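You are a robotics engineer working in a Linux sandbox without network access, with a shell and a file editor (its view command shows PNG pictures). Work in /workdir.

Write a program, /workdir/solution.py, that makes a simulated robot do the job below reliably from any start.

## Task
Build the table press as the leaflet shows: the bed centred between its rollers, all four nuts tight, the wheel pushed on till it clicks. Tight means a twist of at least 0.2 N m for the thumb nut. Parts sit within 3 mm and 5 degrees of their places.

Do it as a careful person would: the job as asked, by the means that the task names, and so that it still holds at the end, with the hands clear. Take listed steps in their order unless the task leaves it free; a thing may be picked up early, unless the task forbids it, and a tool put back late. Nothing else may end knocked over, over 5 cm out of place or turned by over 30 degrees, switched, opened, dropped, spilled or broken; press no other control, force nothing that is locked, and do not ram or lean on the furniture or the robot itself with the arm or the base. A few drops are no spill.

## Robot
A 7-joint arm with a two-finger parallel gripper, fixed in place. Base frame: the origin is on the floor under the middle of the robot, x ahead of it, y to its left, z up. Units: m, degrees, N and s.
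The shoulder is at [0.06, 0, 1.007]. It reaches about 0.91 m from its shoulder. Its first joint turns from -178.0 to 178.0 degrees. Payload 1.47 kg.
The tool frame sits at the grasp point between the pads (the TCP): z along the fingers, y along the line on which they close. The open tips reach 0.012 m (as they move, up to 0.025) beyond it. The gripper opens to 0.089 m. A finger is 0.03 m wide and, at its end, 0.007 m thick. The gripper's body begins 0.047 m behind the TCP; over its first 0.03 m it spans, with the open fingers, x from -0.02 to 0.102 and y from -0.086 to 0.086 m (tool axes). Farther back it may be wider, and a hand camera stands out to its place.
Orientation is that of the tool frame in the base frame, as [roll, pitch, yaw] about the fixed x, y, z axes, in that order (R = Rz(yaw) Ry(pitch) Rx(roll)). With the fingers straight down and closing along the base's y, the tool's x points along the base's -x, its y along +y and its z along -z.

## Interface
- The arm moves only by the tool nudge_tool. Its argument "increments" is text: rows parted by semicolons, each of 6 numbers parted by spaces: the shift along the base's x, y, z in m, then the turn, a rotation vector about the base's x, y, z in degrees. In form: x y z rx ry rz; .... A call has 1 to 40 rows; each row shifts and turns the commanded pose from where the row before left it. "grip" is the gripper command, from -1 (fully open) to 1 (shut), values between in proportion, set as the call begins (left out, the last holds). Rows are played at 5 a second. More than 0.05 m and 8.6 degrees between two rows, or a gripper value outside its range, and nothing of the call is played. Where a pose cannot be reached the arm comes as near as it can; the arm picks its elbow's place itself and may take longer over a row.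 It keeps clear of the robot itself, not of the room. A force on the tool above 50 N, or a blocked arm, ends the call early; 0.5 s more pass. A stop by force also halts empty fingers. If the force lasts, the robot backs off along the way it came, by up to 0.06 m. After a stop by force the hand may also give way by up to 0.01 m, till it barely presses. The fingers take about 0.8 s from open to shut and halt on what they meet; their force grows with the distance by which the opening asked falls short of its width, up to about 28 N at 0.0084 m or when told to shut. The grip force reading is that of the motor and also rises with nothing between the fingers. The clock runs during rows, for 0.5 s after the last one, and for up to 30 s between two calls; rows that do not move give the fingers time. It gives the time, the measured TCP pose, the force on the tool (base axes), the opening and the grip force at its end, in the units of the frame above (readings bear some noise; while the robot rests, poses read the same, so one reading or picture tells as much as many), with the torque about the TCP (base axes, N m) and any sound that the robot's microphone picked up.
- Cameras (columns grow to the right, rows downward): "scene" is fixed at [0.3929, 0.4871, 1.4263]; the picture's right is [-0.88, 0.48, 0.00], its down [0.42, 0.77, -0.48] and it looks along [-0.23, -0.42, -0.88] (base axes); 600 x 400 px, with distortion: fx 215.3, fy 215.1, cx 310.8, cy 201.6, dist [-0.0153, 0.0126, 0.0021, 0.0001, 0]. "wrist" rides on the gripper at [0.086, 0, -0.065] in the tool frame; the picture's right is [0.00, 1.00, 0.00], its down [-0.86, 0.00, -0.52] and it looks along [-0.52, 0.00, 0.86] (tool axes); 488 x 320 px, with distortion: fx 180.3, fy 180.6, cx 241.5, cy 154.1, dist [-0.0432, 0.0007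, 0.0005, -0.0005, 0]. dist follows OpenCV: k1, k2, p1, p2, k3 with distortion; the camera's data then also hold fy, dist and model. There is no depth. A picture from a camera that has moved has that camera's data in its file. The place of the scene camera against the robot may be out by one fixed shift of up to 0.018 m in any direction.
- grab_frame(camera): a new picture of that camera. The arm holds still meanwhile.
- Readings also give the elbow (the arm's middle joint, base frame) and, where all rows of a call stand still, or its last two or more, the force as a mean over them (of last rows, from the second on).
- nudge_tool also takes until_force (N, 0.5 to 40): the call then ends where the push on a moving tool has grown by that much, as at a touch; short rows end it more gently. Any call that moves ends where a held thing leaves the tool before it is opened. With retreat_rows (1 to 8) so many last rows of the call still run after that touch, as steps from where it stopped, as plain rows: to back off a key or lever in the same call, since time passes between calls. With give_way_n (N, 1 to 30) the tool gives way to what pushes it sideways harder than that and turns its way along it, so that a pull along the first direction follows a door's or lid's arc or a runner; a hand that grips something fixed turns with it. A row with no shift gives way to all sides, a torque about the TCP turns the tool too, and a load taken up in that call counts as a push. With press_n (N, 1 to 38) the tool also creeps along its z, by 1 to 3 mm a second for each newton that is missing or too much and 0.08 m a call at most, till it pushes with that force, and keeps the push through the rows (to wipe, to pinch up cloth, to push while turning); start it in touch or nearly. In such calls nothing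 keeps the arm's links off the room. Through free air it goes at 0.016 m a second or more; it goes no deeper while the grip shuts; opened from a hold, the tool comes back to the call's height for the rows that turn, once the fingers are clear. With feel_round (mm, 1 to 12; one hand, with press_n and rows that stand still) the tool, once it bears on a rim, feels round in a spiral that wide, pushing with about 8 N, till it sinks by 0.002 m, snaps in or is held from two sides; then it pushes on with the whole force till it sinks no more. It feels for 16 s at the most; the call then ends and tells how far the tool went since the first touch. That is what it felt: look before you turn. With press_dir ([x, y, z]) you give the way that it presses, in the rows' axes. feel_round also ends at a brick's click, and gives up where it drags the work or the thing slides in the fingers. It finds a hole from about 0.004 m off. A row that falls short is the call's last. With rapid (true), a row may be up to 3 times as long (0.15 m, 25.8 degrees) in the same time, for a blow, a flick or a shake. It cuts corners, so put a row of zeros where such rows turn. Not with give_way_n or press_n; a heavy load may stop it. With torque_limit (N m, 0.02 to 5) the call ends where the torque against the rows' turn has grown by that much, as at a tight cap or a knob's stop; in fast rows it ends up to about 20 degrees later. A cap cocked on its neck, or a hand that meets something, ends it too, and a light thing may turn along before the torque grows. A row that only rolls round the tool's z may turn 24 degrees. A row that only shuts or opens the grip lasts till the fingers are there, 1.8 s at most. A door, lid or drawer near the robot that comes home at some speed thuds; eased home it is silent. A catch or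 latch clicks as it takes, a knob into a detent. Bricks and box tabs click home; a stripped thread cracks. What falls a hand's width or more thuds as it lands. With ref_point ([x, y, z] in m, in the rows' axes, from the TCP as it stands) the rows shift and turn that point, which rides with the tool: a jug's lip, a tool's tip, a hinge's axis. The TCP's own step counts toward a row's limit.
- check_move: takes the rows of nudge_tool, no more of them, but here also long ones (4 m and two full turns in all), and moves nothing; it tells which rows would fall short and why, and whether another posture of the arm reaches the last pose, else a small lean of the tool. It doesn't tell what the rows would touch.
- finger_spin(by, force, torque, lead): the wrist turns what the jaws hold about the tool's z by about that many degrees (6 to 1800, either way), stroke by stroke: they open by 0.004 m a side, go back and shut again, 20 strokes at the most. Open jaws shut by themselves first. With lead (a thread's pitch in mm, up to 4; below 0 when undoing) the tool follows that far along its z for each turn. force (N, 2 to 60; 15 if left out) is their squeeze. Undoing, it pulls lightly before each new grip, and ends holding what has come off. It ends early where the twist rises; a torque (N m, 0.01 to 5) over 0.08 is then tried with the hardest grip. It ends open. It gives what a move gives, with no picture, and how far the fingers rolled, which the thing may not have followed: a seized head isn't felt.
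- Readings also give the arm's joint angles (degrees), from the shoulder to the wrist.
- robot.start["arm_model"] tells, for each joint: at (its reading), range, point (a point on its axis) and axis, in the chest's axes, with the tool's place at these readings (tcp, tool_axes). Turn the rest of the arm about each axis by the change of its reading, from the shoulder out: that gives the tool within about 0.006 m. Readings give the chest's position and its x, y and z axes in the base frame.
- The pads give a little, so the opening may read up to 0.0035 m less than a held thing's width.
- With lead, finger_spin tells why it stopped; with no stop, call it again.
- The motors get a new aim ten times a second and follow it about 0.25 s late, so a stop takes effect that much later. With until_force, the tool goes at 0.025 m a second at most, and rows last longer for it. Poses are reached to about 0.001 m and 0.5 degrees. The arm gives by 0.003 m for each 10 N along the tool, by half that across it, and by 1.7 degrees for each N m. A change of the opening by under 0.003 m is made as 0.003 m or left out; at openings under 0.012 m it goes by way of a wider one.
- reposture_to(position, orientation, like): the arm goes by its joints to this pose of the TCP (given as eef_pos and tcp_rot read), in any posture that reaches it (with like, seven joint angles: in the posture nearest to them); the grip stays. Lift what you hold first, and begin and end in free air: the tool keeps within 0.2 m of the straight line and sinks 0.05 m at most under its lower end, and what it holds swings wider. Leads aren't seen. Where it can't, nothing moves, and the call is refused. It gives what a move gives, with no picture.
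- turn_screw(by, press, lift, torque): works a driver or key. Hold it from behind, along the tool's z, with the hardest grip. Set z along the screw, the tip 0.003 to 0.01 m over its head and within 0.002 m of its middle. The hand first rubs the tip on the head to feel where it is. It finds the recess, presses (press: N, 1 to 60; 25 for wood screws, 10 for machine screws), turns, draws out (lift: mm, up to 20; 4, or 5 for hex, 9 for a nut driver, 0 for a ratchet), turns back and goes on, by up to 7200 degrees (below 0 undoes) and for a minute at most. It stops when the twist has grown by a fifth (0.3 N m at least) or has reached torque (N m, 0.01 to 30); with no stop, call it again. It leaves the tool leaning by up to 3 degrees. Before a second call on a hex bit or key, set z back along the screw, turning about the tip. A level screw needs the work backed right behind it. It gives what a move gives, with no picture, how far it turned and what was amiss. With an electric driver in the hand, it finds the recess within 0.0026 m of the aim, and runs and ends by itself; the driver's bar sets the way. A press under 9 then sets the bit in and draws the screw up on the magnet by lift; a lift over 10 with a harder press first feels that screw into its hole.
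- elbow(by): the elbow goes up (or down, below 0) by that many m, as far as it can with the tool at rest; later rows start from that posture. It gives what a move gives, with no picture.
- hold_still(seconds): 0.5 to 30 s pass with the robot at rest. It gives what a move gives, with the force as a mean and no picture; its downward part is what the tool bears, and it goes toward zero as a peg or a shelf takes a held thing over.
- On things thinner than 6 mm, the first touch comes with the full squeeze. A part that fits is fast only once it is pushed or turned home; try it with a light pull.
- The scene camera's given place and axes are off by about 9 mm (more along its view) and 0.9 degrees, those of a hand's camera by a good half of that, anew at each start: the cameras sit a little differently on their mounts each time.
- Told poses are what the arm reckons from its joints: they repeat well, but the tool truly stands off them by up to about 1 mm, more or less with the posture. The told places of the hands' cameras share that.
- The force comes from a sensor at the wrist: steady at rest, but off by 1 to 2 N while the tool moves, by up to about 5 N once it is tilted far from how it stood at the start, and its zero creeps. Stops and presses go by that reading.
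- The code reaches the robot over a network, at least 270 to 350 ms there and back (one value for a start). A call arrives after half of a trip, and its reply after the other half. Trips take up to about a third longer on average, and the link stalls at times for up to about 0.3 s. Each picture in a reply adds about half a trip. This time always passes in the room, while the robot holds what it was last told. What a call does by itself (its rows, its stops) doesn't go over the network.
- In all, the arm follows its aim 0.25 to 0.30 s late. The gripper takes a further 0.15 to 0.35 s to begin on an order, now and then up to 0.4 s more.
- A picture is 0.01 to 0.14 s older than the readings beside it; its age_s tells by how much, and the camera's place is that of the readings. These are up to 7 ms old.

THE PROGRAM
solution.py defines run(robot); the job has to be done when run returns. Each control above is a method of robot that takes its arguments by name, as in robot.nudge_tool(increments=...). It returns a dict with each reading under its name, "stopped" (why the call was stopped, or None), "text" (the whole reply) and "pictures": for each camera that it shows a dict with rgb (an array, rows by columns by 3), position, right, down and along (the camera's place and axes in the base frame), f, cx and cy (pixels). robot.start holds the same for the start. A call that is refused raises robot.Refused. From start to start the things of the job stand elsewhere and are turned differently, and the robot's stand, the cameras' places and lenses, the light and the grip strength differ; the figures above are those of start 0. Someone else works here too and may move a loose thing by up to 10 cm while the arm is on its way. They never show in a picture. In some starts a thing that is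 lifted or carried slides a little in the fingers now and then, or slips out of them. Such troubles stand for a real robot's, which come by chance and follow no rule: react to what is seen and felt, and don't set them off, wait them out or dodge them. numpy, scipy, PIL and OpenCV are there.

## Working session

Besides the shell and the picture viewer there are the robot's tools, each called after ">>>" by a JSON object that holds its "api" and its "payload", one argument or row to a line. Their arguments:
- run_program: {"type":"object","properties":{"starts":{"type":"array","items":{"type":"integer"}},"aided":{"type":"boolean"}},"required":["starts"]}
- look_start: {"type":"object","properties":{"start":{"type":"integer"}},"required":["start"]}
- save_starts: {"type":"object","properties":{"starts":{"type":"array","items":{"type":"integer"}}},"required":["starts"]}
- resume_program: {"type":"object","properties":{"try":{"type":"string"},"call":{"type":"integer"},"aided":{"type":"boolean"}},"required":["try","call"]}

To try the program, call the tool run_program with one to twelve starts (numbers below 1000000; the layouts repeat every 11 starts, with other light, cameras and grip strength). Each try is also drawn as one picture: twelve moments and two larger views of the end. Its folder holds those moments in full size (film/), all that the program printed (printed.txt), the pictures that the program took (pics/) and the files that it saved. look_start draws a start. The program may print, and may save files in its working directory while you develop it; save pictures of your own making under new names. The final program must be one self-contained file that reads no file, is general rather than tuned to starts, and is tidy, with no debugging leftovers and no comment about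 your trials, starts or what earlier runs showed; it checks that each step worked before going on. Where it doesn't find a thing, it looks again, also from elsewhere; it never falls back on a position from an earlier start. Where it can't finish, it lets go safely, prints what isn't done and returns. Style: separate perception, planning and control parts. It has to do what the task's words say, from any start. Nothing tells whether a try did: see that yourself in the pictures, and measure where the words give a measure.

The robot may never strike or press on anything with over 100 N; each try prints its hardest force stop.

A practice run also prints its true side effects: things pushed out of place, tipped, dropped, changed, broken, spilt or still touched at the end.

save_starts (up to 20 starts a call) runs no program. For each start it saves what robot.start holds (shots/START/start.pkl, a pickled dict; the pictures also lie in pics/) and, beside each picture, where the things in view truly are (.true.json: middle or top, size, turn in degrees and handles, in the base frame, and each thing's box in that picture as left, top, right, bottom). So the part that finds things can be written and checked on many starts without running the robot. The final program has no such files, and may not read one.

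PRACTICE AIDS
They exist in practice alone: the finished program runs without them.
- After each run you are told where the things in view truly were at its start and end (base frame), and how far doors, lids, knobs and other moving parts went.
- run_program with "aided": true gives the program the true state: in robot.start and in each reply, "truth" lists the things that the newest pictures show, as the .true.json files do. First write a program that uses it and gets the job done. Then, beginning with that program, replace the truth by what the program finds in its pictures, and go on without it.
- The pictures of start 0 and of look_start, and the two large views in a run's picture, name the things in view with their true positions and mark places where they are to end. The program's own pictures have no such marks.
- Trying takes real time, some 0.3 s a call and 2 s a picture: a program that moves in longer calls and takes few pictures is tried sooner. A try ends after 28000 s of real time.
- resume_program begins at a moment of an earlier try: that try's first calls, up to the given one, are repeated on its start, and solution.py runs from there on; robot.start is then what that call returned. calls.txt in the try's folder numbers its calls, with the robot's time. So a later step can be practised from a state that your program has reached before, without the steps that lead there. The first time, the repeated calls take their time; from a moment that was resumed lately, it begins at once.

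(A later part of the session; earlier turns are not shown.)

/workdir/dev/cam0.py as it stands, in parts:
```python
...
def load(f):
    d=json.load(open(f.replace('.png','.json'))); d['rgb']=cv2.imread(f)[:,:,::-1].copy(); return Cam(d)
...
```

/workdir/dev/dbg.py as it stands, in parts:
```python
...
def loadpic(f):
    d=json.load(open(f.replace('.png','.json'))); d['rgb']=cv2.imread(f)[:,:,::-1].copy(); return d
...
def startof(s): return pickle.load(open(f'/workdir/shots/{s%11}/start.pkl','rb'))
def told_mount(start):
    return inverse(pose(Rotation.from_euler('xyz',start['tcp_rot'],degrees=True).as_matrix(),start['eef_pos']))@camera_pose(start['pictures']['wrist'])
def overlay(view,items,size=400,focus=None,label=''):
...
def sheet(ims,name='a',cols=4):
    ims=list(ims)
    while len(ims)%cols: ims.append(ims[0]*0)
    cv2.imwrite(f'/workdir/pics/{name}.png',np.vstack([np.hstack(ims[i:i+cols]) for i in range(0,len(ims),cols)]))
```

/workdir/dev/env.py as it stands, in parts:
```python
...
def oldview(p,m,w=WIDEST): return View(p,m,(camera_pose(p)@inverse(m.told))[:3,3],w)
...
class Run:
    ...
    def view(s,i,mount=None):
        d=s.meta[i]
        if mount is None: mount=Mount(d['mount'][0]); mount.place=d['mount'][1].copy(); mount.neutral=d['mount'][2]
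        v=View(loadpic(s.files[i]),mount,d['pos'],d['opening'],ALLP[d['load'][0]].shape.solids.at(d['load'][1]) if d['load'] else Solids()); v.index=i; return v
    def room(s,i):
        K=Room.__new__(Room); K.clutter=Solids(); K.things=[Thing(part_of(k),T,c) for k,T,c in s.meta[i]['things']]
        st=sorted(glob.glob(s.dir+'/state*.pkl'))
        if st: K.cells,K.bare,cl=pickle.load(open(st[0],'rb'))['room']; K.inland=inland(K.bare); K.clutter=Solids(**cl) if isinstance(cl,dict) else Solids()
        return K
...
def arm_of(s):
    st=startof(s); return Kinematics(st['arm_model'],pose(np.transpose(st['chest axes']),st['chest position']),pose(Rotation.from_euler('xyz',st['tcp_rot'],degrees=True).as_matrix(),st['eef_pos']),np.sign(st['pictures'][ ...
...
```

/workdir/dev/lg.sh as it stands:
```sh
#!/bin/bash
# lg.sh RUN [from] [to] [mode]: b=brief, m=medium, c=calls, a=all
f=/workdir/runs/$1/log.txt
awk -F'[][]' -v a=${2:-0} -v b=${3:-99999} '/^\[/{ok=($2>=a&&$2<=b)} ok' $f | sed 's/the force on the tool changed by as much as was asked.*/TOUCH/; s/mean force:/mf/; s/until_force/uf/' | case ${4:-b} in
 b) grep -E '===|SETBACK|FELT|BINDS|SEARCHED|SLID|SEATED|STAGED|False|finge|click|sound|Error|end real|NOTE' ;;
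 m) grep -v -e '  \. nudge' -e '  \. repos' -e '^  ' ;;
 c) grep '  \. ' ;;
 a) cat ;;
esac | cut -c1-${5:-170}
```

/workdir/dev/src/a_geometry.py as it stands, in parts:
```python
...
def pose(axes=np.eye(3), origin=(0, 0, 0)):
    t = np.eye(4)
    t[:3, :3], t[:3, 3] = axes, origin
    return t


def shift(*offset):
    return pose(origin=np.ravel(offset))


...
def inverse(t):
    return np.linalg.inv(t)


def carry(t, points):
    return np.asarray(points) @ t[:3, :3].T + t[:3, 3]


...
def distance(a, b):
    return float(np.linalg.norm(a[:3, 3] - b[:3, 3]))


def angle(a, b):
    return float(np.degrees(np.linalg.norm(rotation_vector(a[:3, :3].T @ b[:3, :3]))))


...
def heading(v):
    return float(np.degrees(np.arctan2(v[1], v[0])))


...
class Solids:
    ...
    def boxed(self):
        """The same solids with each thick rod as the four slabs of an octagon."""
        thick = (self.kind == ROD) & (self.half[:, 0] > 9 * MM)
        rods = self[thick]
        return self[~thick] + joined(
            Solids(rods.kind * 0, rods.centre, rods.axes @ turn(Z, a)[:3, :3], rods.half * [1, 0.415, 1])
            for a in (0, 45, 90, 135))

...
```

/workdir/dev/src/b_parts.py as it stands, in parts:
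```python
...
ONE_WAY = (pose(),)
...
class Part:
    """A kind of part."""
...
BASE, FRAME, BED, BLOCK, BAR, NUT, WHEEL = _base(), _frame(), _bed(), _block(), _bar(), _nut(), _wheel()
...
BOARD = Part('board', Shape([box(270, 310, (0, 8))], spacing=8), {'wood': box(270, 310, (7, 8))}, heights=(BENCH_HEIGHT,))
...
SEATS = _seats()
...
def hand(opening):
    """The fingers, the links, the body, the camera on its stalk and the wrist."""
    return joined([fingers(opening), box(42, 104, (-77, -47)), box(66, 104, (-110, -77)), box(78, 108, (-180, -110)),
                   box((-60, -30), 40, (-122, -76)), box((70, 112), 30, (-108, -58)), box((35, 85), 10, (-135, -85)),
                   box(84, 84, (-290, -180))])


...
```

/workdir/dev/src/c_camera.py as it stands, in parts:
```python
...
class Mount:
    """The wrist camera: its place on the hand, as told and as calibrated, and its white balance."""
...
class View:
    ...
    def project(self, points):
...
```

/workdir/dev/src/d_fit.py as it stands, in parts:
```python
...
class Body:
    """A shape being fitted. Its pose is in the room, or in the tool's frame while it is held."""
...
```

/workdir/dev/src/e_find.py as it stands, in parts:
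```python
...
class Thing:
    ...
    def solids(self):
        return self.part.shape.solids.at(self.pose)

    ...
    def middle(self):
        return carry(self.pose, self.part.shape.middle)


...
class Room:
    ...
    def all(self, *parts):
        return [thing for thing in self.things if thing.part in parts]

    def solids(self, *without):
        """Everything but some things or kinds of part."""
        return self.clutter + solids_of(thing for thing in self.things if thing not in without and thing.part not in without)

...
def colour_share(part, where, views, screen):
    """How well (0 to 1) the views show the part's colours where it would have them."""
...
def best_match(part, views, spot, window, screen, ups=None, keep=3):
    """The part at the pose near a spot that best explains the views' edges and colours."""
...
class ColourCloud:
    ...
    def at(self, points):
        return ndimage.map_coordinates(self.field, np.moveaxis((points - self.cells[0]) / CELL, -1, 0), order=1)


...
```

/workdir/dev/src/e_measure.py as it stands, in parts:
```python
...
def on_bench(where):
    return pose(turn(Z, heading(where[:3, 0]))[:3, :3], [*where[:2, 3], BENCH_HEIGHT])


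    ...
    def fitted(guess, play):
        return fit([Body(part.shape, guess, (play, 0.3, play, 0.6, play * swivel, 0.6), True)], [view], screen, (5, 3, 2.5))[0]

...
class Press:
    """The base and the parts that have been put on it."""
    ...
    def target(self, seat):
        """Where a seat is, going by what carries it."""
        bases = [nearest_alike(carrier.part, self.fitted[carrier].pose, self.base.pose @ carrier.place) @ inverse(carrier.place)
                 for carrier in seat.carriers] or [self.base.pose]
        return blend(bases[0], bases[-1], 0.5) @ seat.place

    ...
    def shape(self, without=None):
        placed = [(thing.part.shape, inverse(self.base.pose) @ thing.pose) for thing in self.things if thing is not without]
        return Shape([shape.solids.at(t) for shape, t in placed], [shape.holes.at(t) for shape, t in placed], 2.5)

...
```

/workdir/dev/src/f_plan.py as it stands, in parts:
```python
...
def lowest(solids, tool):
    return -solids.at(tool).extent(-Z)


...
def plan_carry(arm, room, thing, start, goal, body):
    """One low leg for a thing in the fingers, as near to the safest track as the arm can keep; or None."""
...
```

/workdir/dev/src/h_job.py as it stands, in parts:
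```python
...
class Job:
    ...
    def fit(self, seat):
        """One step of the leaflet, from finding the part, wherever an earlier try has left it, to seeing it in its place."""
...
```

```bash
cd /workdir/dev; for s in 47 29 40; do echo "#### $s"; ./lg.sh 033_start$s 0 999 m 200; done
```

```text
#### 47
[0] === survey
[19] stock True leaflet 0.67 [598 565] | base 0.58 [495 335]
[33] calibrate True v9,10,11,12,13,14 [ 2.84  0.24  8.51 -0.41  0.08  0.4 ] [494.72 330.51 739.89] 46.839335191111125
[33] stock True leaflet 0.67 [598 558] | base 0.58 [495 331] | board 0.75 [657 108] | board 0.49 [259 491] | bed 0.65 [268 483] | frame 0.47 [311 684] | frame 0.46 [151 712] | wheel 0.49 [771 138] | r
[33] === seat 0 side frame real 117s cpu 54s
[43] recognise side frame True v15,16,17 score 0.58 at [310.   682.86 791.91] up [ 0.05 -0.12  0.99] moved [-0.57 -0.82  1.05] TRUE d[ 0 -1  0] tilt 7
[43] plan side frame final cost 1.4 w16 tip [ 0.  7. 69.] lean 24/30 2.8s
[49] still_there v18 [-0.18 -0.14 -0.18  0.02  0.15  0.02]
[55] held v19 sup 0.68 n 172  d [-0.73  0.12 -0.32] [ 0.18 -0.46  0.01]
[55] carry 88
[59] held v20 sup 0.62 n 173  d [-0.7   0.04 -0.24] [ 0.16 -0.46  0.12]
[59] follow v20 True [-0.29 -0.21 -0.17  0.   -0.21 -0.03] z 739.7
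[61] held v21 sup 0.62 n 171  d [-0.73  0.13 -0.21] [ 0.15 -0.49  0.02]
[61] follow v21 True [-0.1   0.37 -0.25  0.03  0.1  -0.04] z 739.5
[67] slid in True side frame end off goal (base axes) [-0.21  0.02  0.93] ang 0.2
[67] NOTE drag [-45.   0.   0.   0.   0.  27.]
[79] follow v22,23 False [0. 0. 0. 0. 0. 0.] z 740.0
[85] NOTE find_again False v24,25,26 [0. 0. 0. 0. 0. 0.]
[89] follow v27,28 False [0. 0. 0. 0. 0. 0.] z 740.0
[95] NOTE find_again False v29,30,31 [0. 0. 0. 0. 0. 0.]
[99] follow v32,33 False [0. 0. 0. 0. 0. 0.] z 740.0
[105] NOTE find_again False v34,35,36 [0. 0. 0. 0. 0. 0.]
[105] SETBACK the press is not to be found
[110] follow v37,38 False [0. 0. 0. 0. 0. 0.] z 740.0
[116] NOTE find_again False v39,40,41 [0. 0. 0. 0. 0. 0.]
[120] follow v42,43 False [0. 0. 0. 0. 0. 0.] z 740.0
[126] NOTE find_again True v44,45,46 [-1.67  6.2   0.    0.    0.   -6.78]
[130] follow v47,48 True [ 3.01 -4.56 -0.5  -0.12 -0.08  4.87] z 739.5
[140] recognise side frame True v49,50,51,52 score 0.40 at [443.64 248.6  800.79] up [-0. -0.  1.] moved [-14.67  38.49  -2.17] TRUE d[ 0 -1  0] tilt 0
[140] plan side frame final cost 0.4 w16 tip [ 0.  0. 58.] lean 0/0 0.3s
[145] still_there v53 [ 0.1   0.01  0.06  0.03 -0.16 -0.05]
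[151] held v54 sup 0.63 n 182  d [-0.    0.24 -0.28] [-0.09  0.29  0.06]
[151] carry 6
[153] held v55 sup 0.62 n 182  d [-0.03  0.15 -0.31] [-0.07  0.25  0.13]
[153] follow v55 True [-0.56 -0.41  0.38  0.13  0.26  0.26] z 739.9
[155] held v56 sup 0.62 n 181  d [ 0.04  0.12 -0.25] [-0.1   0.36  0.18]
[155] follow v56 True [-0.35 -0.1   0.06 -0.15 -0.13 -0.16] z 739.9
[161] slid in True side frame end off goal (base axes) [-0.04  0.06  0.72] ang 0.4
[169] follow v57,58 True [ 0.97  0.56 -0.36  0.18 -0.02  0.  ] z 739.6
[169] refine side frame v57,58 sup 0.73 off [0.13 0.13 0.74] -> [-0.8  -0.37  0.23] ang 0.4
[169] refine side frame v57,58 sup 0.73 off [0.13 0.13 0.02] -> [-0.8  -0.38  0.18] ang 0.4
[169] SEATED side frame [-0.8 -0.4  0.2] ang 0.4
[169] === seat 1 side frame real 435s cpu 105s
[169] end real 435s cpu 105s rss 430 MB
#### 29
[0] === survey
[19] stock True leaflet 0.61 [513 548] | base 0.63 [374 349]
[35] calibrate True v9,10,11,12,13,14 [-8.14 -2.41  1.24  0.52 -0.04 -0.12] [372.35 357.25 740.02] 41.039468651989814
[35] stock True leaflet 0.61 [513 557] | base 0.63 [372 358] | board 0.79 [534 148] | board 0.53 [167 540] | bed 0.74 [176 532] | frame 0.55 [131 834] | frame 0.52 [-52 590] | wheel 0.58 [649 176] | r
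[35] === seat 0 side frame real 124s cpu 52s
[42] recognise side frame True v15,16,17 score 0.65 at [-51.3  589.68 785.46] up [-0. -0.  1.] moved [ 0.75 -0.31 -0.5 ] TRUE d[-1 -1  0] tilt 0
[42] plan side frame final cost 0.4 w16 tip [ 0.  0. 58.] lean 0/0 2.7s
[46] still_there v18 [ 0.09 -0.03  0.1  -0.04 -0.01 -0.08]
[52] held v19 sup 0.84 n 188  d [ 0.12 -0.09 -0.18] [ 0.19 -0.03  0.14]
[52] carry 86
[55] SETBACK the hand met something on its way
[57] held v20 sup 0.56 n 126 SLID d [ 7.63 -0.53 14.73] [  0.58 -12.66   0.43]
[57] carry 104
[70] follow v21,22 True [-0.12  0.35 -0.1   0.25  0.06 -0.03] z 739.9
[82] recognise side frame True v23,24,25 score 0.70 at [131.34 833.44 785.67] up [ 0. -0.  1.] moved [-0.02 -0.78  0.62] TRUE d[ 0  0 -1] tilt 0
[82] plan side frame STAGED cost 5.0 w46 tip [ 2. 31. 82.] lean 30/30 2.8s
[85] still_there v26 [-0.39  0.14  0.07  0.03  0.07 -0.04]
[91] held v27 sup 0.82 n 204  d [ 0.07 -0.16  0.31] [ 0.01 -0.16  0.2 ]
[91] NOTE carried high
[105] recognise side frame True v28,29,30,31 score 0.71 at [ -0.49 707.96 785.86] up [0. 0. 1.] moved [-0.62 -0.16 -0.13] TRUE d[-1  0 -1] tilt 0
[105] plan side frame final cost 0.9 w16 tip [ 0. -5. 62.] lean 15/15 0.6s
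[110] still_there v32 [ 0.25 -0.03  0.08  0.01 -0.01  0.04]
[116] held v33 sup 0.83 n 129  d [ 0.09 -0.22 -0.24] [0.51 0.13 0.32]
[116] carry 70
[119] held v34 sup 0.74 n 186 SLID d [-0.71 -0.11  5.64] [-0.09  1.01  0.17]
[119] follow v34 True [ 0.5  -0.77  0.16 -0.09 -0.3   0.02] z 740.1
[121] held v35 sup 0.74 n 186  d [ 0.05 -0.06 -0.03] [ 0.   -0.02  0.06]
[121] follow v35 True [ 0.09  0.75 -0.1   0.03  0.11  0.09] z 740.0
[125] BINDS
[128] BINDS
[133] slid in True side frame end off goal (base axes) [ 0.7  -0.25  1.4 ] ang 0.3
[133] NOTE drag [-45.  -0.  -0.  -0.  -0. -27.]
[145] follow v36,37 True [ 1.2  -2.13 -0.28 -0.05 -0.05  0.51] z 739.7
[145] refine side frame v36,37 sup 0.12 off [-32.46  21.85   3.62] -> [-32.53  22.24   5.53] ang 23.0
[145] refine side frame v36,37 sup 0.16 off [-32.46  21.85  55.  ] -> [-31.87  22.83  54.82] ang 23.3
[145] SETBACK the side frame is not to be seen on its seat
[146] SETBACK 2 tries in a row have failed
[146] Error Traceback (most recent call last):
<run_path>.Setback: 2 tries in a row have failed

[146] end real 442s cpu 102s rss 413 MB
#### 40
[0] === survey
[19] stock True leaflet 0.61 [511 560] | base 0.66 [369 360]
[35] calibrate True v9,10,11,12,13,14 [ 3.41  0.63  7.36 -0.   -0.12  0.04] [370.8  357.49 740.09] 41.23511272687324
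[35] stock True leaflet 0.61 [511 557] | base 0.66 [371 358] | board 0.78 [532 148] | board 0.56 [165 539] | bed 0.71 [175 531] | frame 0.51 [129 833] | frame 0.46 [-53 589] | wheel 0.59 [648 177] | r
[35] === seat 0 side frame real 121s cpu 49s
[43] recognise side frame True v15,16,17 score 0.66 at [-52.63 588.84 785.52] up [ 0. -0.  1.] moved [ 0.53  0.02 -0.35] TRUE d[ 2  0 -1] tilt 0
[43] plan side frame final cost 0.4 w16 tip [ 0.  0. 58.] lean 0/0 2.8s
[49] still_there v18 [-0.11 -0.02  0.15 -0.23  0.07 -0.02]
[55] held v19 sup 0.84 n 183  d [-0.11 -0.04 -0.18] [ 0.1  -0.07  0.07]
[55] carry 85
[59] held v20 sup 0.79 n 182  d [-0.05 -0.11 -0.3 ] [ 0.08 -0.1   0.19]
[59] follow v20 True [ 0.09 -1.01 -0.43 -0.21 -0.19 -0.01] z 739.7
[61] held v21 sup 0.79 n 182  d [-0.04 -0.05 -0.3 ] [ 0.04 -0.07  0.15]
[61] follow v21 True [ 0.13  0.08  0.06  0.12 -0.01  0.1 ] z 739.7
[67] slid in True side frame end off goal (base axes) [-0.05  0.6   2.21] ang 0.4
[67] NOTE drag [-45.   0.  -0.   0.  -0. -27.]
[79] follow v22,23 True [-0.65 -2.33 -0.36 -0.2   0.09  1.67] z 739.6
[79] refine side frame v22,23 sup 0.09 off [-31.27  26.15   5.27] -> [-30.75  24.37   5.72] ang 25.8
[79] refine side frame v22,23 sup 0.13 off [-31.27  26.15  67.01] -> [-31.46  26.52  65.84] ang 25.1
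[79] SETBACK the side frame is not to be seen on its seat
[84] follow v24,25 True [-0.53  0.12 -0.23  0.07  0.26  0.06] z 739.4
[92] recognise side frame True v26,27,28,29 score 0.49 at [286.36 311.76 801.78] up [-0. -0.  1.] moved [ 36.62 -14.14  -4.45] TRUE d[ 1  0 -1] tilt 0
[92] plan side frame final cost 0.4 w16 tip [ 0.  0. 58.] lean 0/0 0.3s
[97] still_there v30 [-0.08  0.11  0.08  0.06  0.09 -0.09]
[103] held v31 sup 0.80 n 184  d [0.29 0.03 0.  ] [-0.3   0.3   0.05]
[103] carry 6
[105] held v32 sup 0.83 n 183  d [0.24 0.05 0.03] [-0.38  0.27  0.09]
[105] follow v32 True [ 0.    0.37  0.59  0.13 -0.12 -0.  ] z 740.0
[107] held v33 sup 0.83 n 183  d [0.28 0.05 0.03] [-0.36  0.26  0.1 ]
[107] follow v33 True [-0.19  0.01 -0.09 -0.02 -0.02  0.1 ] z 739.9
[113] slid in True side frame end off goal (base axes) [0.25 0.46 1.53] ang 0.3
[121] follow v34,35 True [ 0.33 -0.42 -0.45 -0.22 -0.05 -0.02] z 739.5
[121] refine side frame v34,35 sup 0.83 off [0.31 0.45 1.54] -> [0.05 0.67 1.75] ang 0.3
[121] refine side frame v34,35 sup 0.83 off [0.31 0.45 2.01] -> [0.05 0.67 1.77] ang 0.3
[121] SEATED side frame [0.  0.7 1.8] ang 0.3
[121] === seat 1 side frame real 366s cpu 96s
[121] end real 366s cpu 96s rss 448 MB
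```

```bash
cd /workdir/dev; grep -n -A12 "def make_room" ../runs/026_start19/solution.py; grep -n -A12 "def let_go" ../runs/026_start19/solution.py; diff <(sed '/DEV HOOKS/,$d' ../runs/026_start19/solution.py) final_v1.py | grep -v '^[0-9]' | cut -c1-170 | head -120; ./lg.sh 033_start29 46 70 a 230
```

```text
2382:    def make_room(self):
2383-        """Draws the press by the frame in the hand, if the wheel couldn't be put on where it stands."""
2384-        arm, press = self.arm, self.press
2385-        path = plan_elbow_room(arm.model, self.room, press, arm.tool, hand(arm.opening))
2386-        if path:
2387-            held = inverse(press.base.pose) @ arm.tool
2388-            arm.play([where @ held for where in path], until_force=35)
2389-            press.move_to(on_bench(arm.tool @ inverse(held)))
2390-            arm.relax()
2391-
2392-    def click_home(self, seat, goal):
2393-        """Pushes the wheel along its axle, harder each time, till it clicks."""
2394-        arm, way = self.arm, self.press.way(seat)
2258:    def let_go(self, wide=False):
2259-        """Opens the fingers a little, or as far as there is room, and draws them back."""
2260-        arm = self.arm
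2261-        if arm.shut:
2262-            opening = opened(arm.opening + 1 * MM)
2263-            while wide and opening < WIDEST and room_left(hand(opened(opening)), arm.tool, obstacles(self.room))[0] > NEAR_MISS:
2264-                opening = opened(opening)
2265-            arm.set_opening(opening)
2266-        arm.go(arm.tool @ shift(0, 0, -BACK_OFF), 5 * MM)
2267-
2268-    def set_down(self, where):
2269-        """Puts the load on the bench."""
2270-        arm = self.arm
<             seen.score *= not room.holds_twin(seen, thing)
<             found.append((seen.score * odds * (0.7 if sunk else 1), seen))
---
>             seen.score *= 0 if room.holds_twin(seen, thing) else 0.7 if sunk else 1
>             found.append((seen.score * odds, seen))
> def plan_shove(arm, room, thing):
>     """For a thing that no grasp suits: from where the shut fingers can push it into the open, and the push; or None."""
>     others, solids, middle = obstacles(room, thing), thing.solids.boxed(), thing.middle
>     tall = others[others.centre[:, 2] > middle[2] - 4 * MM]
>     hands = np.array([tool_facing(arm.outward(middle), *angles) @ shift(0, 0, -tip_reach(0))
>                       for angles in itertools.product((-40, -20, 0, 20, 40, 55), range(-40, 41, 20), range(-120, 121, 30))])
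> 
>     def openness(push):
>         within_reach = 0.3 - abs(np.linalg.norm((middle + push - arm.shoulder)[:2]) - 0.52)
>         inland = room.inside_edge(middle + push)[0] - thing.part.shape.radius
>         return min(room_left(solids, shift(push), tall, 0.07)[0], within_reach, inland)
> 
>     snug = min(room_left(solids, shift(3 * MM * Z), others)[0], 0) - 1 * MM
>     for push in sorted((far * way for far in (0.04, 0.07) for way in ring(1, 0.26)), key=openness, reverse=True):
>         way, steps = unit(push), straight(pose(), shift(push), 0.01)
>         if openness(push) > openness(0 * Z) + 3 * MM and room_left(solids, shift(3 * MM * Z) @ steps, others).min() > snug:
>             tools = shift(middle - way * (solids.extent(-way) + middle @ way + 0.018)) @ hands
>             tools = tools[room_left(hand(0), tools, solids, 0.005) > NEAR_MISS]
>             for step in (pose(), shift(0.03 * Z), *steps):
>                 tools = tools[room_left(hand(0), step @ tools, others, 0.005) > NEAR_MISS] if len(tools) else tools
>             if len(tools) and arm.solve(tools)[1].min() < UNREACHABLE:
>                 return tools[arm.solve(tools)[1].argmin()], push
>     return None
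> 
> 
>         self.ahead = 0 * Z      # how far the arm's aim has run ahead of a tool that is blocked
<             self.read(self.call('nudge_tool', increments=rows_through(poses[k:k + 41]), **options))
---
>             rows = poses[k:k + 41]
>             aim = self.ahead + (self.tool + rows[-1] - rows[0])[:3, 3]
>             self.read(self.call('nudge_tool', increments=rows_through(rows), **options))
>             self.ahead = aim - self.tool[:3, 3]
<         """Takes back a level push, so that nothing springs when the fingers open."""
<         self.rest()
<         if np.linalg.norm(self.force[:2]) > 3:
<             self.play([shift(GIVE * self.force * [1, 1, 0]) @ self.tool])
---
>         """Takes back what is left of a push, so that nothing springs."""
>         if np.linalg.norm(self.ahead) > 2 * MM:
>             self.play([shift(-self.ahead) @ self.tool])
>         arm.relax()
>     def shove(self, thing):
>         """Pushes a thing that lies too snugly to be grasped into the open."""
>         arm, plan = self.arm, plan_shove(self.arm.model, self.room, thing)
>         if plan:
>             tool, push = plan
>             arm.set_opening(0)
>             self.travel(shift(0.03 * Z) @ tool)
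>             if arm.go(tool, 2 * MM, 4):
>                 arm.go(shift(push + 0.01 * unit(push)) @ tool, 3 * MM, 10)
>                 thing.pose = shift(push * min(distance(tool, arm.tool) / np.linalg.norm(push), 1)) @ thing.pose
>                 arm.go(shift(0.03 * Z - 0.01 * unit(push)) @ arm.tool)
> 
>                 if not self.shunned:
>                     self.shove(thing)
>         arm.relax()
<             press.move_to(on_bench(arm.tool @ inverse(held)))
>             press.move_to(on_bench(arm.tool @ inverse(held)))
<         arm.relax()
<         if self.press is None:
<             self.persist(self.survey)
<         for seat in SEATS[len(self.done):]:
---
>         self.persist(self.survey)
>         for seat in SEATS:
< 
< 
[46] still_there v18 [ 0.09 -0.03  0.1  -0.04 -0.01 -0.08]
[47]   . nudge 3 {'uf': 6} t161 [-50.  595.2 853.5] F [ 0.   0.1 -0.3] M [-0.01  0.01  0.  ] w23.7 j3 32 j7 -56 
[48]   . nudge 16 {'uf': 5} t165 [-50.  595.5 823. ] F [ 0.2  0.  -0.1] M [0.   0.03 0.  ] w23.7 j3 31 j7 -55 
[49]   . nudge 1 {'grip': 1.0} t167 [-50.1 595.5 823.4] F [ 0.1 -0.1 -0.2] M [-0.01  0.01  0.  ] w16.1 j3 31 j7 -55 mf [0.02, 0.02, -0.15]
[50]   . nudge 4 {} t169 [-50.1 595.5 823.4] F [-0.1 -0.2 -0.3] M [ 0.01 -0.03  0.01] w16.1 j3 31 j7 -55 mf [-0.04, -0.01, -0.2]
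[51]   . nudge 9 {'uf': 20} t172 [-50.4 594.7 854.1] F [ 0.2 -0.1 -3.8] M [0.02 0.04 0.  ] w16.1 j3 31 j7 -57 
[52] held v19 sup 0.84 n 188  d [ 0.12 -0.09 -0.18] [ 0.19 -0.03  0.14]
[52] carry 86
[53]   . nudge 40 {'uf': 12} t185 [152.6 543.7 874.5] F [-0.4  0.2 -3. ] M [-0.06 -0.04  0.  ] w16.1 j3 11 j7 17 
[54]   . nudge 40 {'uf': 12} t192 [240.6 450.5 866.8] F [-0.1 -1.4 -0.7] M [-0.06 -0.16 -0.06] w16.1 j3 3 j7 48 stopped in row 19: TOUCH
[55]   . nudge 4 {'uf': 25} t194 [240.7 451.2 896.6] F [-0.2  0.  -4. ] M [-0.01  0.01  0.  ] w16.1 j3 3 j7 47 
[55] SETBACK the hand met something on its way
[56]   . nudge 12 {'uf': 20} t197 [241.3 451.5 926.7] F [-0.3 -0.2 -3.6] M [ 0.01 -0.01  0.  ] w16.1 j3 4 j7 47 
[57] held v20 sup 0.56 n 126 SLID d [ 7.63 -0.53 14.73] [  0.58 -12.66   0.43]
[57] carry 104
[58]   . nudge 40 {'uf': 12} t217 [463.5 289.  894.7] F [ 0.   0.  -3.1] M [0.03 0.05 0.  ] w16.1 j3 -9 j7 61 
[59]   . nudge 40 {'uf': 12} t230 [641.9  65.5 877.1] F [-0.4  0.  -3.6] M [ 0.06 -0.03  0.01] w16.1 j3 -26 j7 72 
[60]   . nudge 24 {'uf': 12} t237 [650.3 -63.9 868.2] F [-0.2 -0.5 -3.2] M [ 0.16 -0.03  0.  ] w16.1 j3 -33 j7 83 mf [-0.3, -0.46, -3.28]
[61]   . nudge 3 {'uf': 5} t239 [650.4 -64.9 851.8] F [-0.5 -0.2 -3.4] M [ 0.12 -0.06  0.02] w16.1 j3 -32 j7 83 
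[62]   . nudge 34 {'uf': 3} t242 [650.8 -65.1 848.1] F [ 0.   0.  -2.4] M [ 0.11 -0.05  0.01] w16.1 j3 -32 j7 83 stopped in row 7: TOUCH
[63]   . nudge 1 {'grip': 0.435} t243 [650.9 -65.2 848.3] F [-0.2 -0.5 -0.3] M [ 0.06 -0.02  0.01] w25.5 j3 -32 j7 83 mf [-0.36, -0.26, -0.95]
[64]   . nudge 12 {'uf': 12} t246 [650.6 -54.1 896.6] F [-0.1 -0.1 -0.4] M [0. 0. 0.] w25.5 j3 -33 j7 84 
[65]   . nudge 12 {'uf': 12} t250 [650.3 -43.1 945.3] F [-0.5 -0.6 -0.2] M [ 0.06 -0.07  0.01] w25.5 j3 -34 j7 85 
[66]   . nudge 23 {} t256 [379.7 342.9 961.5] F [-0.1 -0.3 -0.4] M [ 0.05 -0.02  0.  ] w25.5 j3 -9 j7 88 
[67]   . nudge 1 {'grip': -1.0} t258 [379.8 342.9 961.5] F [-0.3 -0.2 -0.3] M [ 0.03 -0.05  0.  ] w88.9 j3 -9 j7 88 mf [-0.31, -0.24, -0.21]
[69]   . nudge 36 {} t266 [374.1 373.9 961.4] F [-0.2 -0.4 -0.2] M [ 0.05 -0.03 -0.01] w88.9 j3 -1 j7 -59 
[70] follow v21,22 True [-0.12  0.35 -0.1   0.25  0.06 -0.03] z 739.9
```

View /workdir/runs/033_start29/film.png

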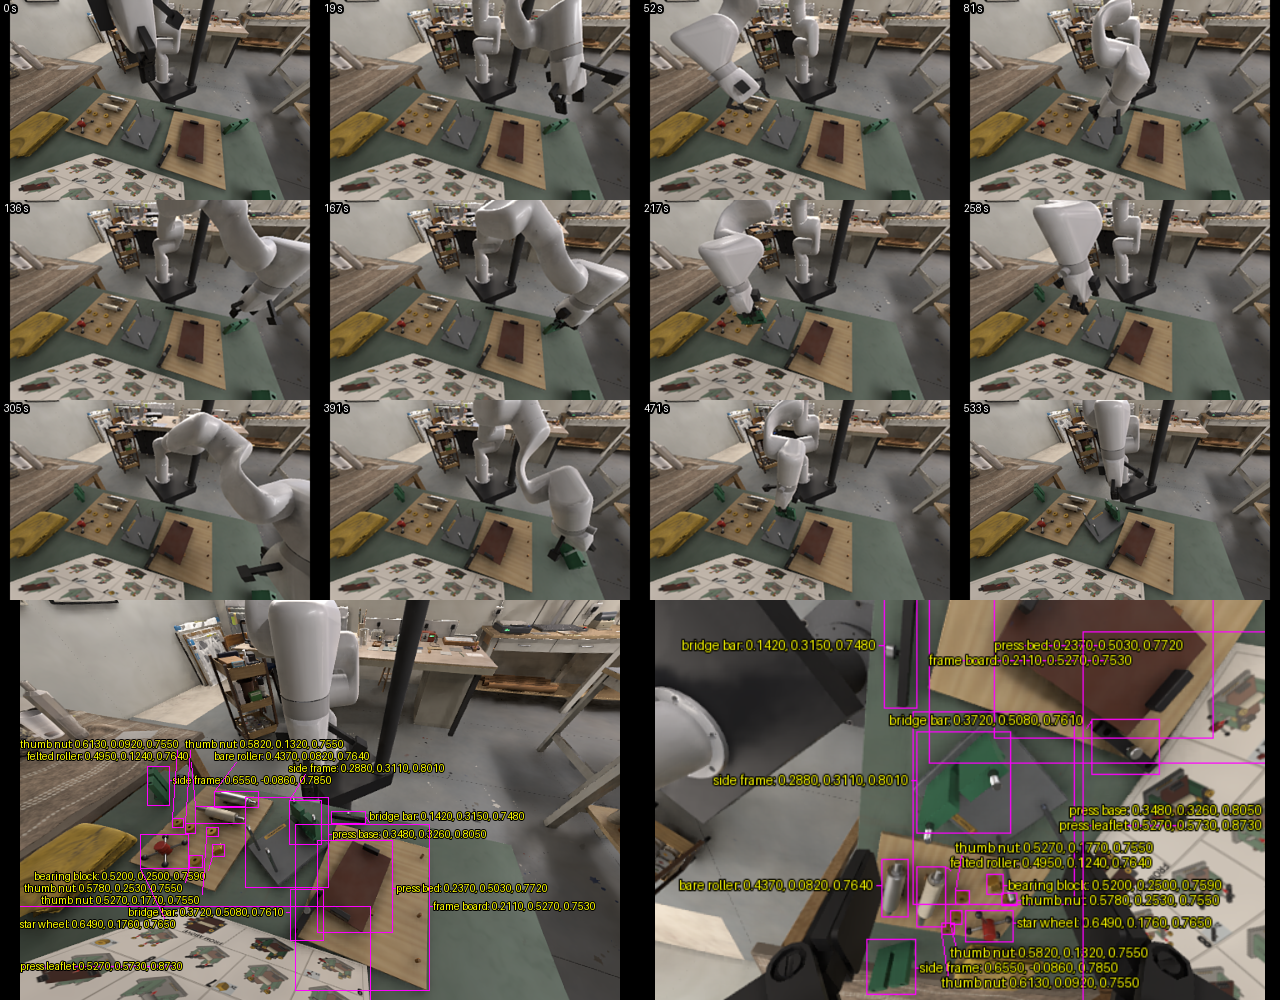

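```bash
cd /workdir/dev; for d in ../runs/02[2-6]_start* ../runs/030_start*; do awk -v r=$(basename $d) '/=== seat/{p=$5" "$6} / plan /{p=$3" "$4} /carry|carried/{c=1} /still_there/{c=0} /SLID/{print r, p, (c?"carry":"lift"), $0}' $d/log.txt; done | sed 's/held v[0-9]* //; s/real//' | cut -c1-170 | grep -E '^02[56]'; echo; grep -h "met something on its way" ../runs/02[4-6]*/log.txt | wc -l; python3 - <<'P'
import json,glob
for t in json.load(open('/workdir/runs/009_start7/truth.json')):
    if 'board' in t['name']: print(t)
P
```

```text
025_start12 star wheel carry [570] sup 0.49 n 172 SLID d [ 1.11 -0.16 -3.76] [  0.26 -12.36  -0.26]
025_start15 star wheel lift [766] sup 0.60 n 145 SLID d [-13.79  -0.1    9.26] [ 0.46 -2.09 -0.35]
025_start16 side frame lift [109] sup 0.70 n 180 SLID d [ 1.47 -0.37 17.24] [ 0.73 -0.15  0.48]
025_start16 bearing block carry [332] sup 0.56 n 118 SLID d [0.48 0.28 5.87] [-0.64 -1.87  0.16]
025_start17 thumb nut carry [496] sup 0.80 n 74 SLID d [-2.36  0.17  1.94] [ 0.    0.26 -0.03]
025_start17 thumb nut lift [531] sup 0.81 n 72 SLID d [-3.25  0.13  2.14] [-0.    0.01 -0.03]
025_start17 thumb nut carry [575] sup 0.79 n 74 SLID d [-2.22  0.2   1.97] [-0.06  0.4  -0.03]
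025_start17 thumb nut carry [694] sup 0.83 n 71 SLID d [-1.92  0.09  1.85] [-0.04  1.43 -0.01]
026_start26 side frame carry [59] sup 0.65 n 181 SLID d [-0.17 -0.05  4.24] [ 0.52 -0.66  0.63]
026_start26 bed final carry [176] sup 0.68 n 157 SLID d [0.87 0.47 8.65] [-1.25 -0.52  0.72]
026_start33 side frame carry [56] sup 0.81 n 182 SLID d [ 0.29 -0.17  4.16] [ 0.45 -0.35 -0.06]
026_start35 bearing block lift [276] sup 0.53 n 122 SLID d [ 2.26 -0.29 -1.34] [0.   4.33 0.14]
026_start35 star wheel carry [709] sup 0.75 n 153 SLID d [-3.34 -0.08  1.91] [ 2.99  3.6  -4.14]

2
{'name': 'frame board', 'centre': [0.167, 0.54, 0.753], 'size': [0.27, 0.31, 0.026], 'yaw': -45.0, 'tilt': 0, 'foot_top_z': [0.74, 0.766]}
{'name': 'roller board', 'centre': [0.534, 0.148, 0.747], 'size': [0.27, 0.31, 0.015], 'yaw': -46.0, 'tilt': 0, 'foot_top_z': [0.74, 0.755]}
```

```bash
cd /workdir/dev; cat > t60.py <<'P'
from env import *
R=Run('033_start29'); K=R.room(19); v=R.view(19); arm=arm_of(29)
d=R.meta[19]; fr=min(K.all(FRAME),key=lambda t:np.linalg.norm(t.middle-v.tool[:3,3]))
P=Press(K.all(BASE)[0]); held=d['load'][1]
body=hand(d['opening'])+FRAME.shape.solids.at(held).boxed()
goal=shift((SEATS[0].entry+0.025)*Z)@P.target(SEATS[0])@inverse(held)
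for T in (goal,):
    legs=plan_carry(arm,K,fr,v.tool,T,body); t=legs[0]; print(len(t))
    B=min(K.all(BOARD),key=lambda b:b.middle[0])
    for x in t[::3]:
        print((x[:3,3]*1e3).round(), 'low %.0f'%(lowest(body,x)*1e3), 'in board',(carry(inverse(B.pose),carry(x@held,FRAME.shape.middle))[:2]*1e3).round())
ims=[overlay(R.view(i),[(BOARD.shape,B.pose)],500,label='v%d'%i) for i in (2,3,6,19)]
sheet(ims,cols=2)
P
python3 t60.py
```

```text
86
[-50. 595. 854.] low 772 in board [189. 120.]
[-41. 609. 851.] low 769 in board [193. 103.]
[-27. 623. 851.] low 769 in board [193.  84.]
[-11. 634. 851.] low 769 in board [191.  65.]
[  5. 641. 851.] low 769 in board [185.  49.]
[ 21. 643. 851.] low 769 in board [176.  36.]
[ 37. 642. 851.] low 768 in board [165.  25.]
[ 53. 637. 851.] low 768 in board [151.  17.]
[ 69. 628. 851.] low 768 in board [133.  12.]
[ 85. 613. 870.] low 787 in board [113.  11.]
[100. 597. 870.] low 787 in board [91. 11.]
[116. 581. 870.] low 787 in board [69. 11.]
[131. 565. 870.] low 787 in board [47. 10.]
[147. 548. 870.] low 787 in board [25. 10.]
[162. 532. 887.] low 804 in board [ 3. 10.]
[177. 516. 887.] low 804 in board [-19.  10.]
[193. 500. 887.] low 804 in board [-42.  10.]
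[208. 484. 873.] low 791 in board [-64.  10.]
[223. 468. 870.] low 787 in board [-86.  10.]
[238. 452. 870.] low 787 in board [-108.   10.]
[252. 436. 851.] low 768 in board [-130.   10.]
[267. 420. 863.] low 781 in board [-152.   10.]
[282. 405. 899.] low 817 in board [-174.   10.]
[297. 389. 935.] low 853 in board [-196.   11.]
[310. 374. 971.] low 889 in board [-217.   12.]
[319. 358. 973.] low 890 in board [-235.   16.]
[323. 343. 973.] low 891 in board [-249.   23.]
[324. 330. 973.] low 890 in board [-260.   32.]
[323. 314. 977.] low 894 in board [-271.   44.]
```

```bash
cd /workdir/dev; cat > t61.py <<'P'
from env import *
R=Run('033_start47'); K=R.room(22); base=K.all(BASE)[0]; P=Press(base)
fr=min(K.all(FRAME),key=lambda t:np.linalg.norm(t.middle-base.middle)); wrong=fr.pose.copy()
print('believed',base.pose[:3,3]*1e3,heading(base.pose[:3,0]))
true=R.room(57).all(BASE)[0].pose; print('later',true[:3,3]*1e3,heading(true[:3,0]))
P.fitted[SEATS[0]]=fr; start=base.pose.copy()
def sup(views,doubt,where,frpose,reaches=(6,4,2.5)):
    base.pose=where.copy(); fr.pose=frpose
    b=Body(P.shape(doubt),on_bench(base.pose),(4,4,0.7,0.2,0.2,2)); fit([b],views,K.solids(*(t for t in P.things if t is not doubt),BOARD),reaches)
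    return '%.2f n%d d%.1f a%.1f'%(b.support,b.count,distance(b.pose,true)*1e3,angle(b.pose,true))
for idx in ((22,23),(24,25,26),(27,28),(37,38),(47,48)):
    V=[R.view(i) for i in idx]
    print(idx,'wrong',sup(V,fr,start,wrong),'| right',sup(V,fr,start,start@SEATS[0].place),'| wide',sup(V,fr,start,start@SEATS[0].place,(12,8,5,3,2.5)),'| with frame',sup(V,None,start,start@SEATS[0].place),'| from true',sup(V,fr,true,true@SEATS[0].place))
base.pose=start; fr.pose=start@SEATS[0].place
V=[R.view(i) for i in (24,25,26)]; whole=Part('press',P.shape(),BASE.swatches,ONE_WAY,heights=BASE.heights)
f=best_match(whole,V,base.middle,0.12,K.solids(*P.things,BOARD)); print('find_again',f.score,distance(f.pose,true),angle(f.pose,true), colour_share(BASE,true,V,K.solids(*P.things,BOARD)), colour_share(BASE,true,V,K.solids(base,BOARD)))
sheet([overlay(R.view(i),[(BASE.shape,start),(FRAME.shape,wrong)],420,label='v%d'%i) for i in (22,23,24)],cols=3)
P
python3 t61.py; echo; grep -n finger_spin ../runs/032_start48/calls.txt | awk '{printf "%s(%s) ", $1, $2}'; echo; grep -n -B3 -A3 reposture ../runs/032_start46/calls.txt | awk '{printf "%s %s %s; ", $1, $2, $4}' | cut -c1-1500; grep -i refus ../runs/032_start46/calls.txt
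```

```text
believed [463.4207 305.7274 740.    ] 73.67059208117097
later [462.5854 305.8221 739.9454] 71.86819199529349
(22, 23) wrong 0.31 n751 d0.9 a0.2 | right 0.53 n554 d1.0 a0.2 | wide 0.53 n554 d1.0 a0.2 | with frame 0.56 n972 d0.6 a0.5 | from true 0.53 n555 d1.0 a0.2
(24, 25, 26) wrong 0.35 n1851 d1.2 a0.1 | right 0.46 n1443 d1.2 a0.2 | wide 0.46 n1442 d1.2 a0.2 | with frame 0.50 n2161 d1.0 a0.2 | from true 0.46 n1446 d1.3 a0.2
(27, 28) wrong 0.30 n747 d0.8 a0.1 | right 0.51 n536 d1.0 a0.1 | wide 0.51 n536 d1.1 a0.2 | with frame 0.54 n962 d0.4 a0.5 | from true 0.51 n536 d1.1 a0.2
(37, 38) wrong 0.34 n1233 d1.2 a0.3 | right 0.44 n884 d1.0 a0.2 | wide 0.44 n883 d1.0 a0.3 | with frame 0.50 n1392 d0.9 a0.4 | from true 0.44 n885 d1.1 a0.2
(47, 48) wrong 0.37 n1311 d1.1 a0.2 | right 0.49 n962 d1.0 a0.2 | wide 0.49 n966 d1.0 a0.2 | with frame 0.52 n1472 d0.9 a0.2 | from true 0.49 n964 d1.0 a0.2
find_again 0.4023188516137921 0.001187805777343823 0.29293557410369364 0.6341367449936595 0.7766370083904971

473:473(1550.1) 485:485(1596.6) 486:486(1624.9) 498:498(1672.3) 499:499(1700.4) 533:533(1799.3) 545:545(1846.2) 546:546(1917.1) 547:547(1979.7) 548:548(2038.2) 581:581(2210.0) 582:582(2273.6) 583:583(2320.0) 614:614(2480.5) 615:615(2541.5) 616:616(2578.1) 647:647(2749.1) 648:648(2811.4) 649:649(2848.8) 
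1:1 3.7 reposture_to; 2-2 5.2 nudge_tool; 3-3 5.5 grab_frame; 4-4 8.5 nudge_tool; --  ; 31-31 79.3 nudge_tool; 32-32 79.6 grab_frame; 33-33 111.6 nudge_tool; 34:34 113.7 reposture_to; 35-35 119.2 nudge_tool; 36-36 122.3 nudge_tool; 37-37 122.6 grab_frame; 
```

View /workdir/pics/a.png

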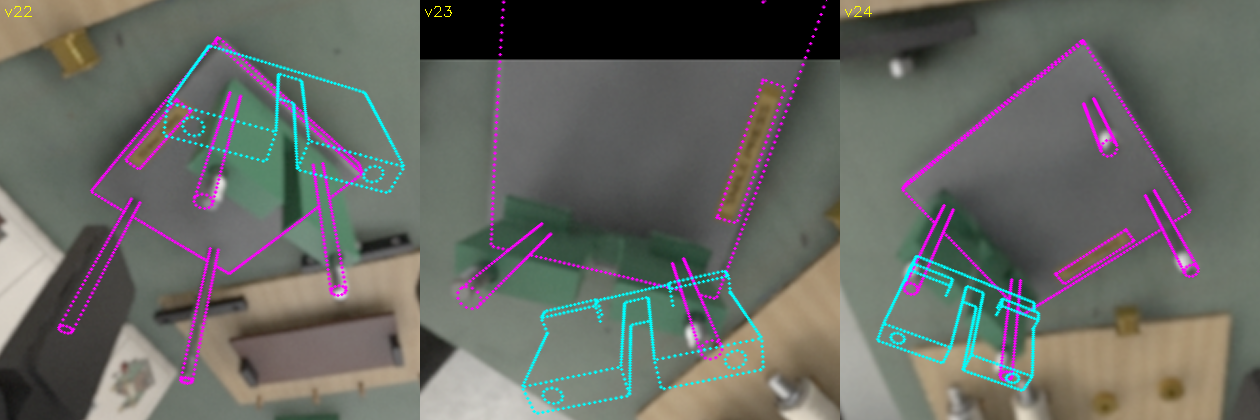

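```bash
cd /workdir/dev; sed -n 455,552p ../runs/032_start48/calls.txt | awk '{printf "%s:%s %s; ", $1, $2, substr($4,1,4)}'; echo; cat > t62.py <<'P'
from env import *
import sys
run=sys.argv[1]; pt=np.array(sys.argv[2].split(','),float); calls=[int(c) for c in sys.argv[3].split(',')]
st=startof(int(run.split('start')[1])); ims=[]
for c in calls:
    f=f'/workdir/runs/{run}/pics/{c+1:03d}_wrist.png'
    p=loadpic(f); m=Mount(told_mount(st)); v=oldview(p,m)
    u=v.project(pt+0.035*np.array([[1,1,0],[-1,-1,0],[1,-1,0],[-1,1,0]]))
    ims.append(overlay(v,[(NUT.shape,shift(9,9,9))],320,u,label=str(c)))
sheet(ims,cols=4)
P
ls ../runs/032_start48/pics | grep wrist.png | awk -F_ '$1>455 && $1<560 {printf "%s ", $1}'; grep -h -E 'finge' ../runs/02[56]*/log.txt | grep -v SETBACK | cut -c1-330 | sed 's/.*w[0-9.]* j3[^a-z]*j7 [-0-9]*//' | sed 's/[0-9]\+/N/g' | sort | uniq -c | sort -rn | head
```

```text
455:1483.2 grab; 456:1494.8 nudg; 457:1502.7 nudg; 458:1503.0 grab; 459:1506.2 nudg; 460:1506.6 grab; 461:1508.6 nudg; 462:1510.2 nudg; 463:1513.3 nudg; 464:1514.8 nudg; 465:1517.9 nudg; 466:1519.2 nudg; 467:1528.1 nudg; 468:1528.5 grab; 469:1530.5 nudg; 470:1534.6 nudg; 471:1536.0 nudg; 472:1537.6 nudg; 473:1550.1 fing; 474:1553.2 nudg; 475:1555.9 nudg; 476:1557.6 nudg; 477:1557.9 grab; 478:1566.1 nudg; 479:1566.4 grab; 480:1568.6 nudg; 481:1577.1 nudg; 482:1577.4 grab; 483:1579.4 nudg; 484:1583.4 nudg; 485:1596.6 fing; 486:1624.9 fing; 487:1628.0 nudg; 488:1630.4 nudg; 489:1632.1 nudg; 490:1632.4 grab; 491:1640.7 nudg; 492:1641.0 grab; 493:1643.2 nudg; 494:1651.8 nudg; 495:1652.2 grab; 496:1654.2 nudg; 497:1658.5 nudg; 498:1672.3 fing; 499:1700.4 fing; 500:1703.4 nudg; 501:1705.8 nudg; 502:1707.5 nudg; 503:1707.8 grab; 504:1716.0 nudg; 505:1716.3 grab; 506:1718.5 nudg; 507:1727.0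 nudg; 508:1727.4 grab; 509:1729.3 nudg; 510:1733.4 nudg; 511:1736.4 nudg; 512:1738.2 nudg; 513:1740.1 nudg; 514:1740.4 grab; 515:1748.7 nudg; 516:1749.0 grab; 517:1751.5 nudg; 518:1760.0 nudg; 519:1760.3 grab; 520:1762.3 nudg; 521:1766.4 nudg; 522:1767.8 nudg; 523:1769.5 nudg; 524:1771.3 nudg; 525:1774.4 nudg; 526:1775.6 nudg; 527:1777.1 nudg; 528:1777.5 grab; 529:1779.4 nudg; 530:1783.6 nudg; 531:1785.1 nudg; 532:1786.7 nudg; 533:1799.3 fing; 534:1802.4 nudg; 535:1805.2 nudg; 536:1807.0 nudg; 537:1807.3 grab; 538:1815.5 nudg; 539:1815.8 grab; 540:1818.0 nudg; 541:1826.5 nudg; 542:1826.8 grab; 543:1828.9 nudg; 544:1833.1 nudg; 545:1846.2 fing; 546:1917.1 fing; 547:1979.7 fing; 548:2038.2 fing; 549:2041.2 nudg; 550:2046.0 nudg; 551:2047.7 nudg; 552:2048.0 grab; 
456 458 461 467 470 472 489 491 494 496 498 501 508 511 513 521 531 533 536 544 547 550 558      28  mean force: [-N.N, N.N, N.N] | fingers rolled: N.N | strokes: N
     19  mean force: [-N.N, N.N, -N.N] | fingers rolled: N.N | strokes: N
     17  mean force: [-N.N, -N.N, -N.N] | fingers rolled: N.N | strokes: N
     16  mean force: [N.N, N.N, -N.N] | fingers rolled: N.N | strokes: N
     12  mean force: [N.N, N.N, N.N] | fingers rolled: N.N | strokes: N
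     12  mean force: [-N.N, N.N, N.N] | fingers rolled: N.N | strokes: N | stopped: the twist at the wrist rose to the torque asked for
     11  mean force: [N.N, -N.N, -N.N] | fingers rolled: N.N | strokes: N
     11  mean force: [-N.N, -N.N, -N.N] | fingers rolled: N.N | strokes: N | stopped: the twist at the wrist rose to the torque asked for
     10  mean force: [-N.N, -N.N, N.N] | fingers rolled: N.N | strokes: N
      9  mean force: [N.N, N.N, N.N] | fingers rolled: N.N | strokes: N | stopped: the twist at the wrist rose to the torque asked for
```

```bash
cd /workdir/dev; cat > t62.py <<'P'
from env import *
import sys
run=sys.argv[1]; pt=np.array(sys.argv[2].split(','),float); calls=[int(c) for c in sys.argv[3].split(',')]
st=startof(int(run.split('start')[1])); ims=[]
grabs=[int(l.split()[0]) for l in open(f'/workdir/runs/{run}/calls.txt') if 'grab_frame' in l]
files=sorted(glob.glob(f'/workdir/runs/{run}/pics/*wrist.png'),key=lambda f:int(os.path.basename(f).split('_')[0]))[1:]
print(len(grabs),len(files))
for c in calls:
    p=loadpic(files[grabs.index(c)]); m=Mount(told_mount(st)); v=oldview(p,m)
    u=v.project(pt+0.03*np.array([[1,1,0],[-1,-1,0],[1,-1,0],[-1,1,0]]))
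    ims.append(overlay(v,[(NUT.shape,shift(9,9,9))],300,u,label=str(c)))
sheet(ims,cols=4)
P
python3 - <<'P'
import numpy as np
a=np.radians(-122);R=np.array([[np.cos(a),-np.sin(a)],[np.sin(a),np.cos(a)]]);print(R@[66,42]+[470,348])
P
python3 t62.py 032_start48 0.4706,0.2698,0.87 460,468,477,479,490,492,503,505,528,537,539,552; ./lg.sh 026_start19 0 9999 c 260 | grep finge | head -8
```

```text
[470.6433486  269.77221656]
188 188
[415]   . finge 1 {'by': 1800, 'force': 15, 'torque': 0.35, 'lead': np.float64(1.6)} t1315 [483.8 354.9 889.5] F [-0.1 -0.5 -0.2] M [ 0.08 -0.04  0.01] w38.4 j3 -14 j7 175 mf [-0.77, -0.76, 0.0] | fingers rolled: 1170.0 | strokes: 7
[416]   . finge 1 {'by': 1800, 'force': 15, 'torque': 0.35, 'lead': np.float64(1.6)} t1379 [483.4 353.7 886.7] F [-0.2 -0.3  0. ] M [ 0.05 -0.04  0.01] w38.4 j3 -7 j7 158 mf [-0.28, -0.12, -0.09] | fingers rolled: 880.0 | strokes: 6
[417]   . finge 1 {'by': 1800, 'force': 15, 'torque': 0.35, 'lead': np.float64(1.6)} t1405 [483.3 354.9 886.5] F [-0.2 -0.3 -0.2] M [ 0.06 -0.04  0.03] w38.4 j3 6 j7 74 mf [-0.2, -0.37, -0.19] | fingers rolled: 146.0 | strokes: 3 | stopped: the twist at the wr
[450]   . finge 1 {'by': 1800, 'force': 15, 'torque': 0.35, 'lead': np.float64(1.6)} t1573 [423.1 412.  889.5] F [-0.1 -0.2 -0.3] M [ 0.04 -0.01  0.02] w40.3 j3 -1 j7 158 mf [-0.12, -0.38, -0.35] | fingers rolled: 1070.0 | strokes: 7
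[451]   . finge 1 {'by': 1800, 'force': 15, 'torque': 0.35, 'lead': np.float64(1.6)} t1636 [423.9 412.9 886.8] F [-0.1 -0.4 -0.3] M [ 0.06 -0.02  0.02] w38.4 j3 -1 j7 158 mf [-0.17, -0.25, -0.34] | fingers rolled: 900.0 | strokes: 6
[452]   . finge 1 {'by': 1800, 'force': 15, 'torque': 0.35, 'lead': np.float64(1.6)} t1671 [423.8 413.4 886.2] F [ 0.  -0.5 -0.3] M [ 0.08 -0.01  0.02] w38.4 j3 24 j7 -15 mf [-0.02, -0.5, -0.31] | fingers rolled: 220.0 | strokes: 4 | stopped: the twist at the 
[483]   . finge 1 {'by': 1800, 'force': 15, 'torque': 0.35, 'lead': np.float64(1.6)} t1824 [575.  448.8 890.2] F [-0.1 -0.3 -0.4] M [ 0.04 -0.02  0.04] w38.4 j3 -16 j7 160 mf [0.71, -0.06, -0.68] | fingers rolled: 980.0 | strokes: 6
[484]   . finge 1 {'by': 1800, 'force': 15, 'torque': 0.35, 'lead': np.float64(1.6)} t1888 [575.1 448.6 886.8] F [ 0.1 -0.3 -0.6] M [0.06 0.02 0.04] w38.4 j3 -17 j7 161 mf [0.58, 0.17, -0.66] | fingers rolled: 900.0 | strokes: 6
```

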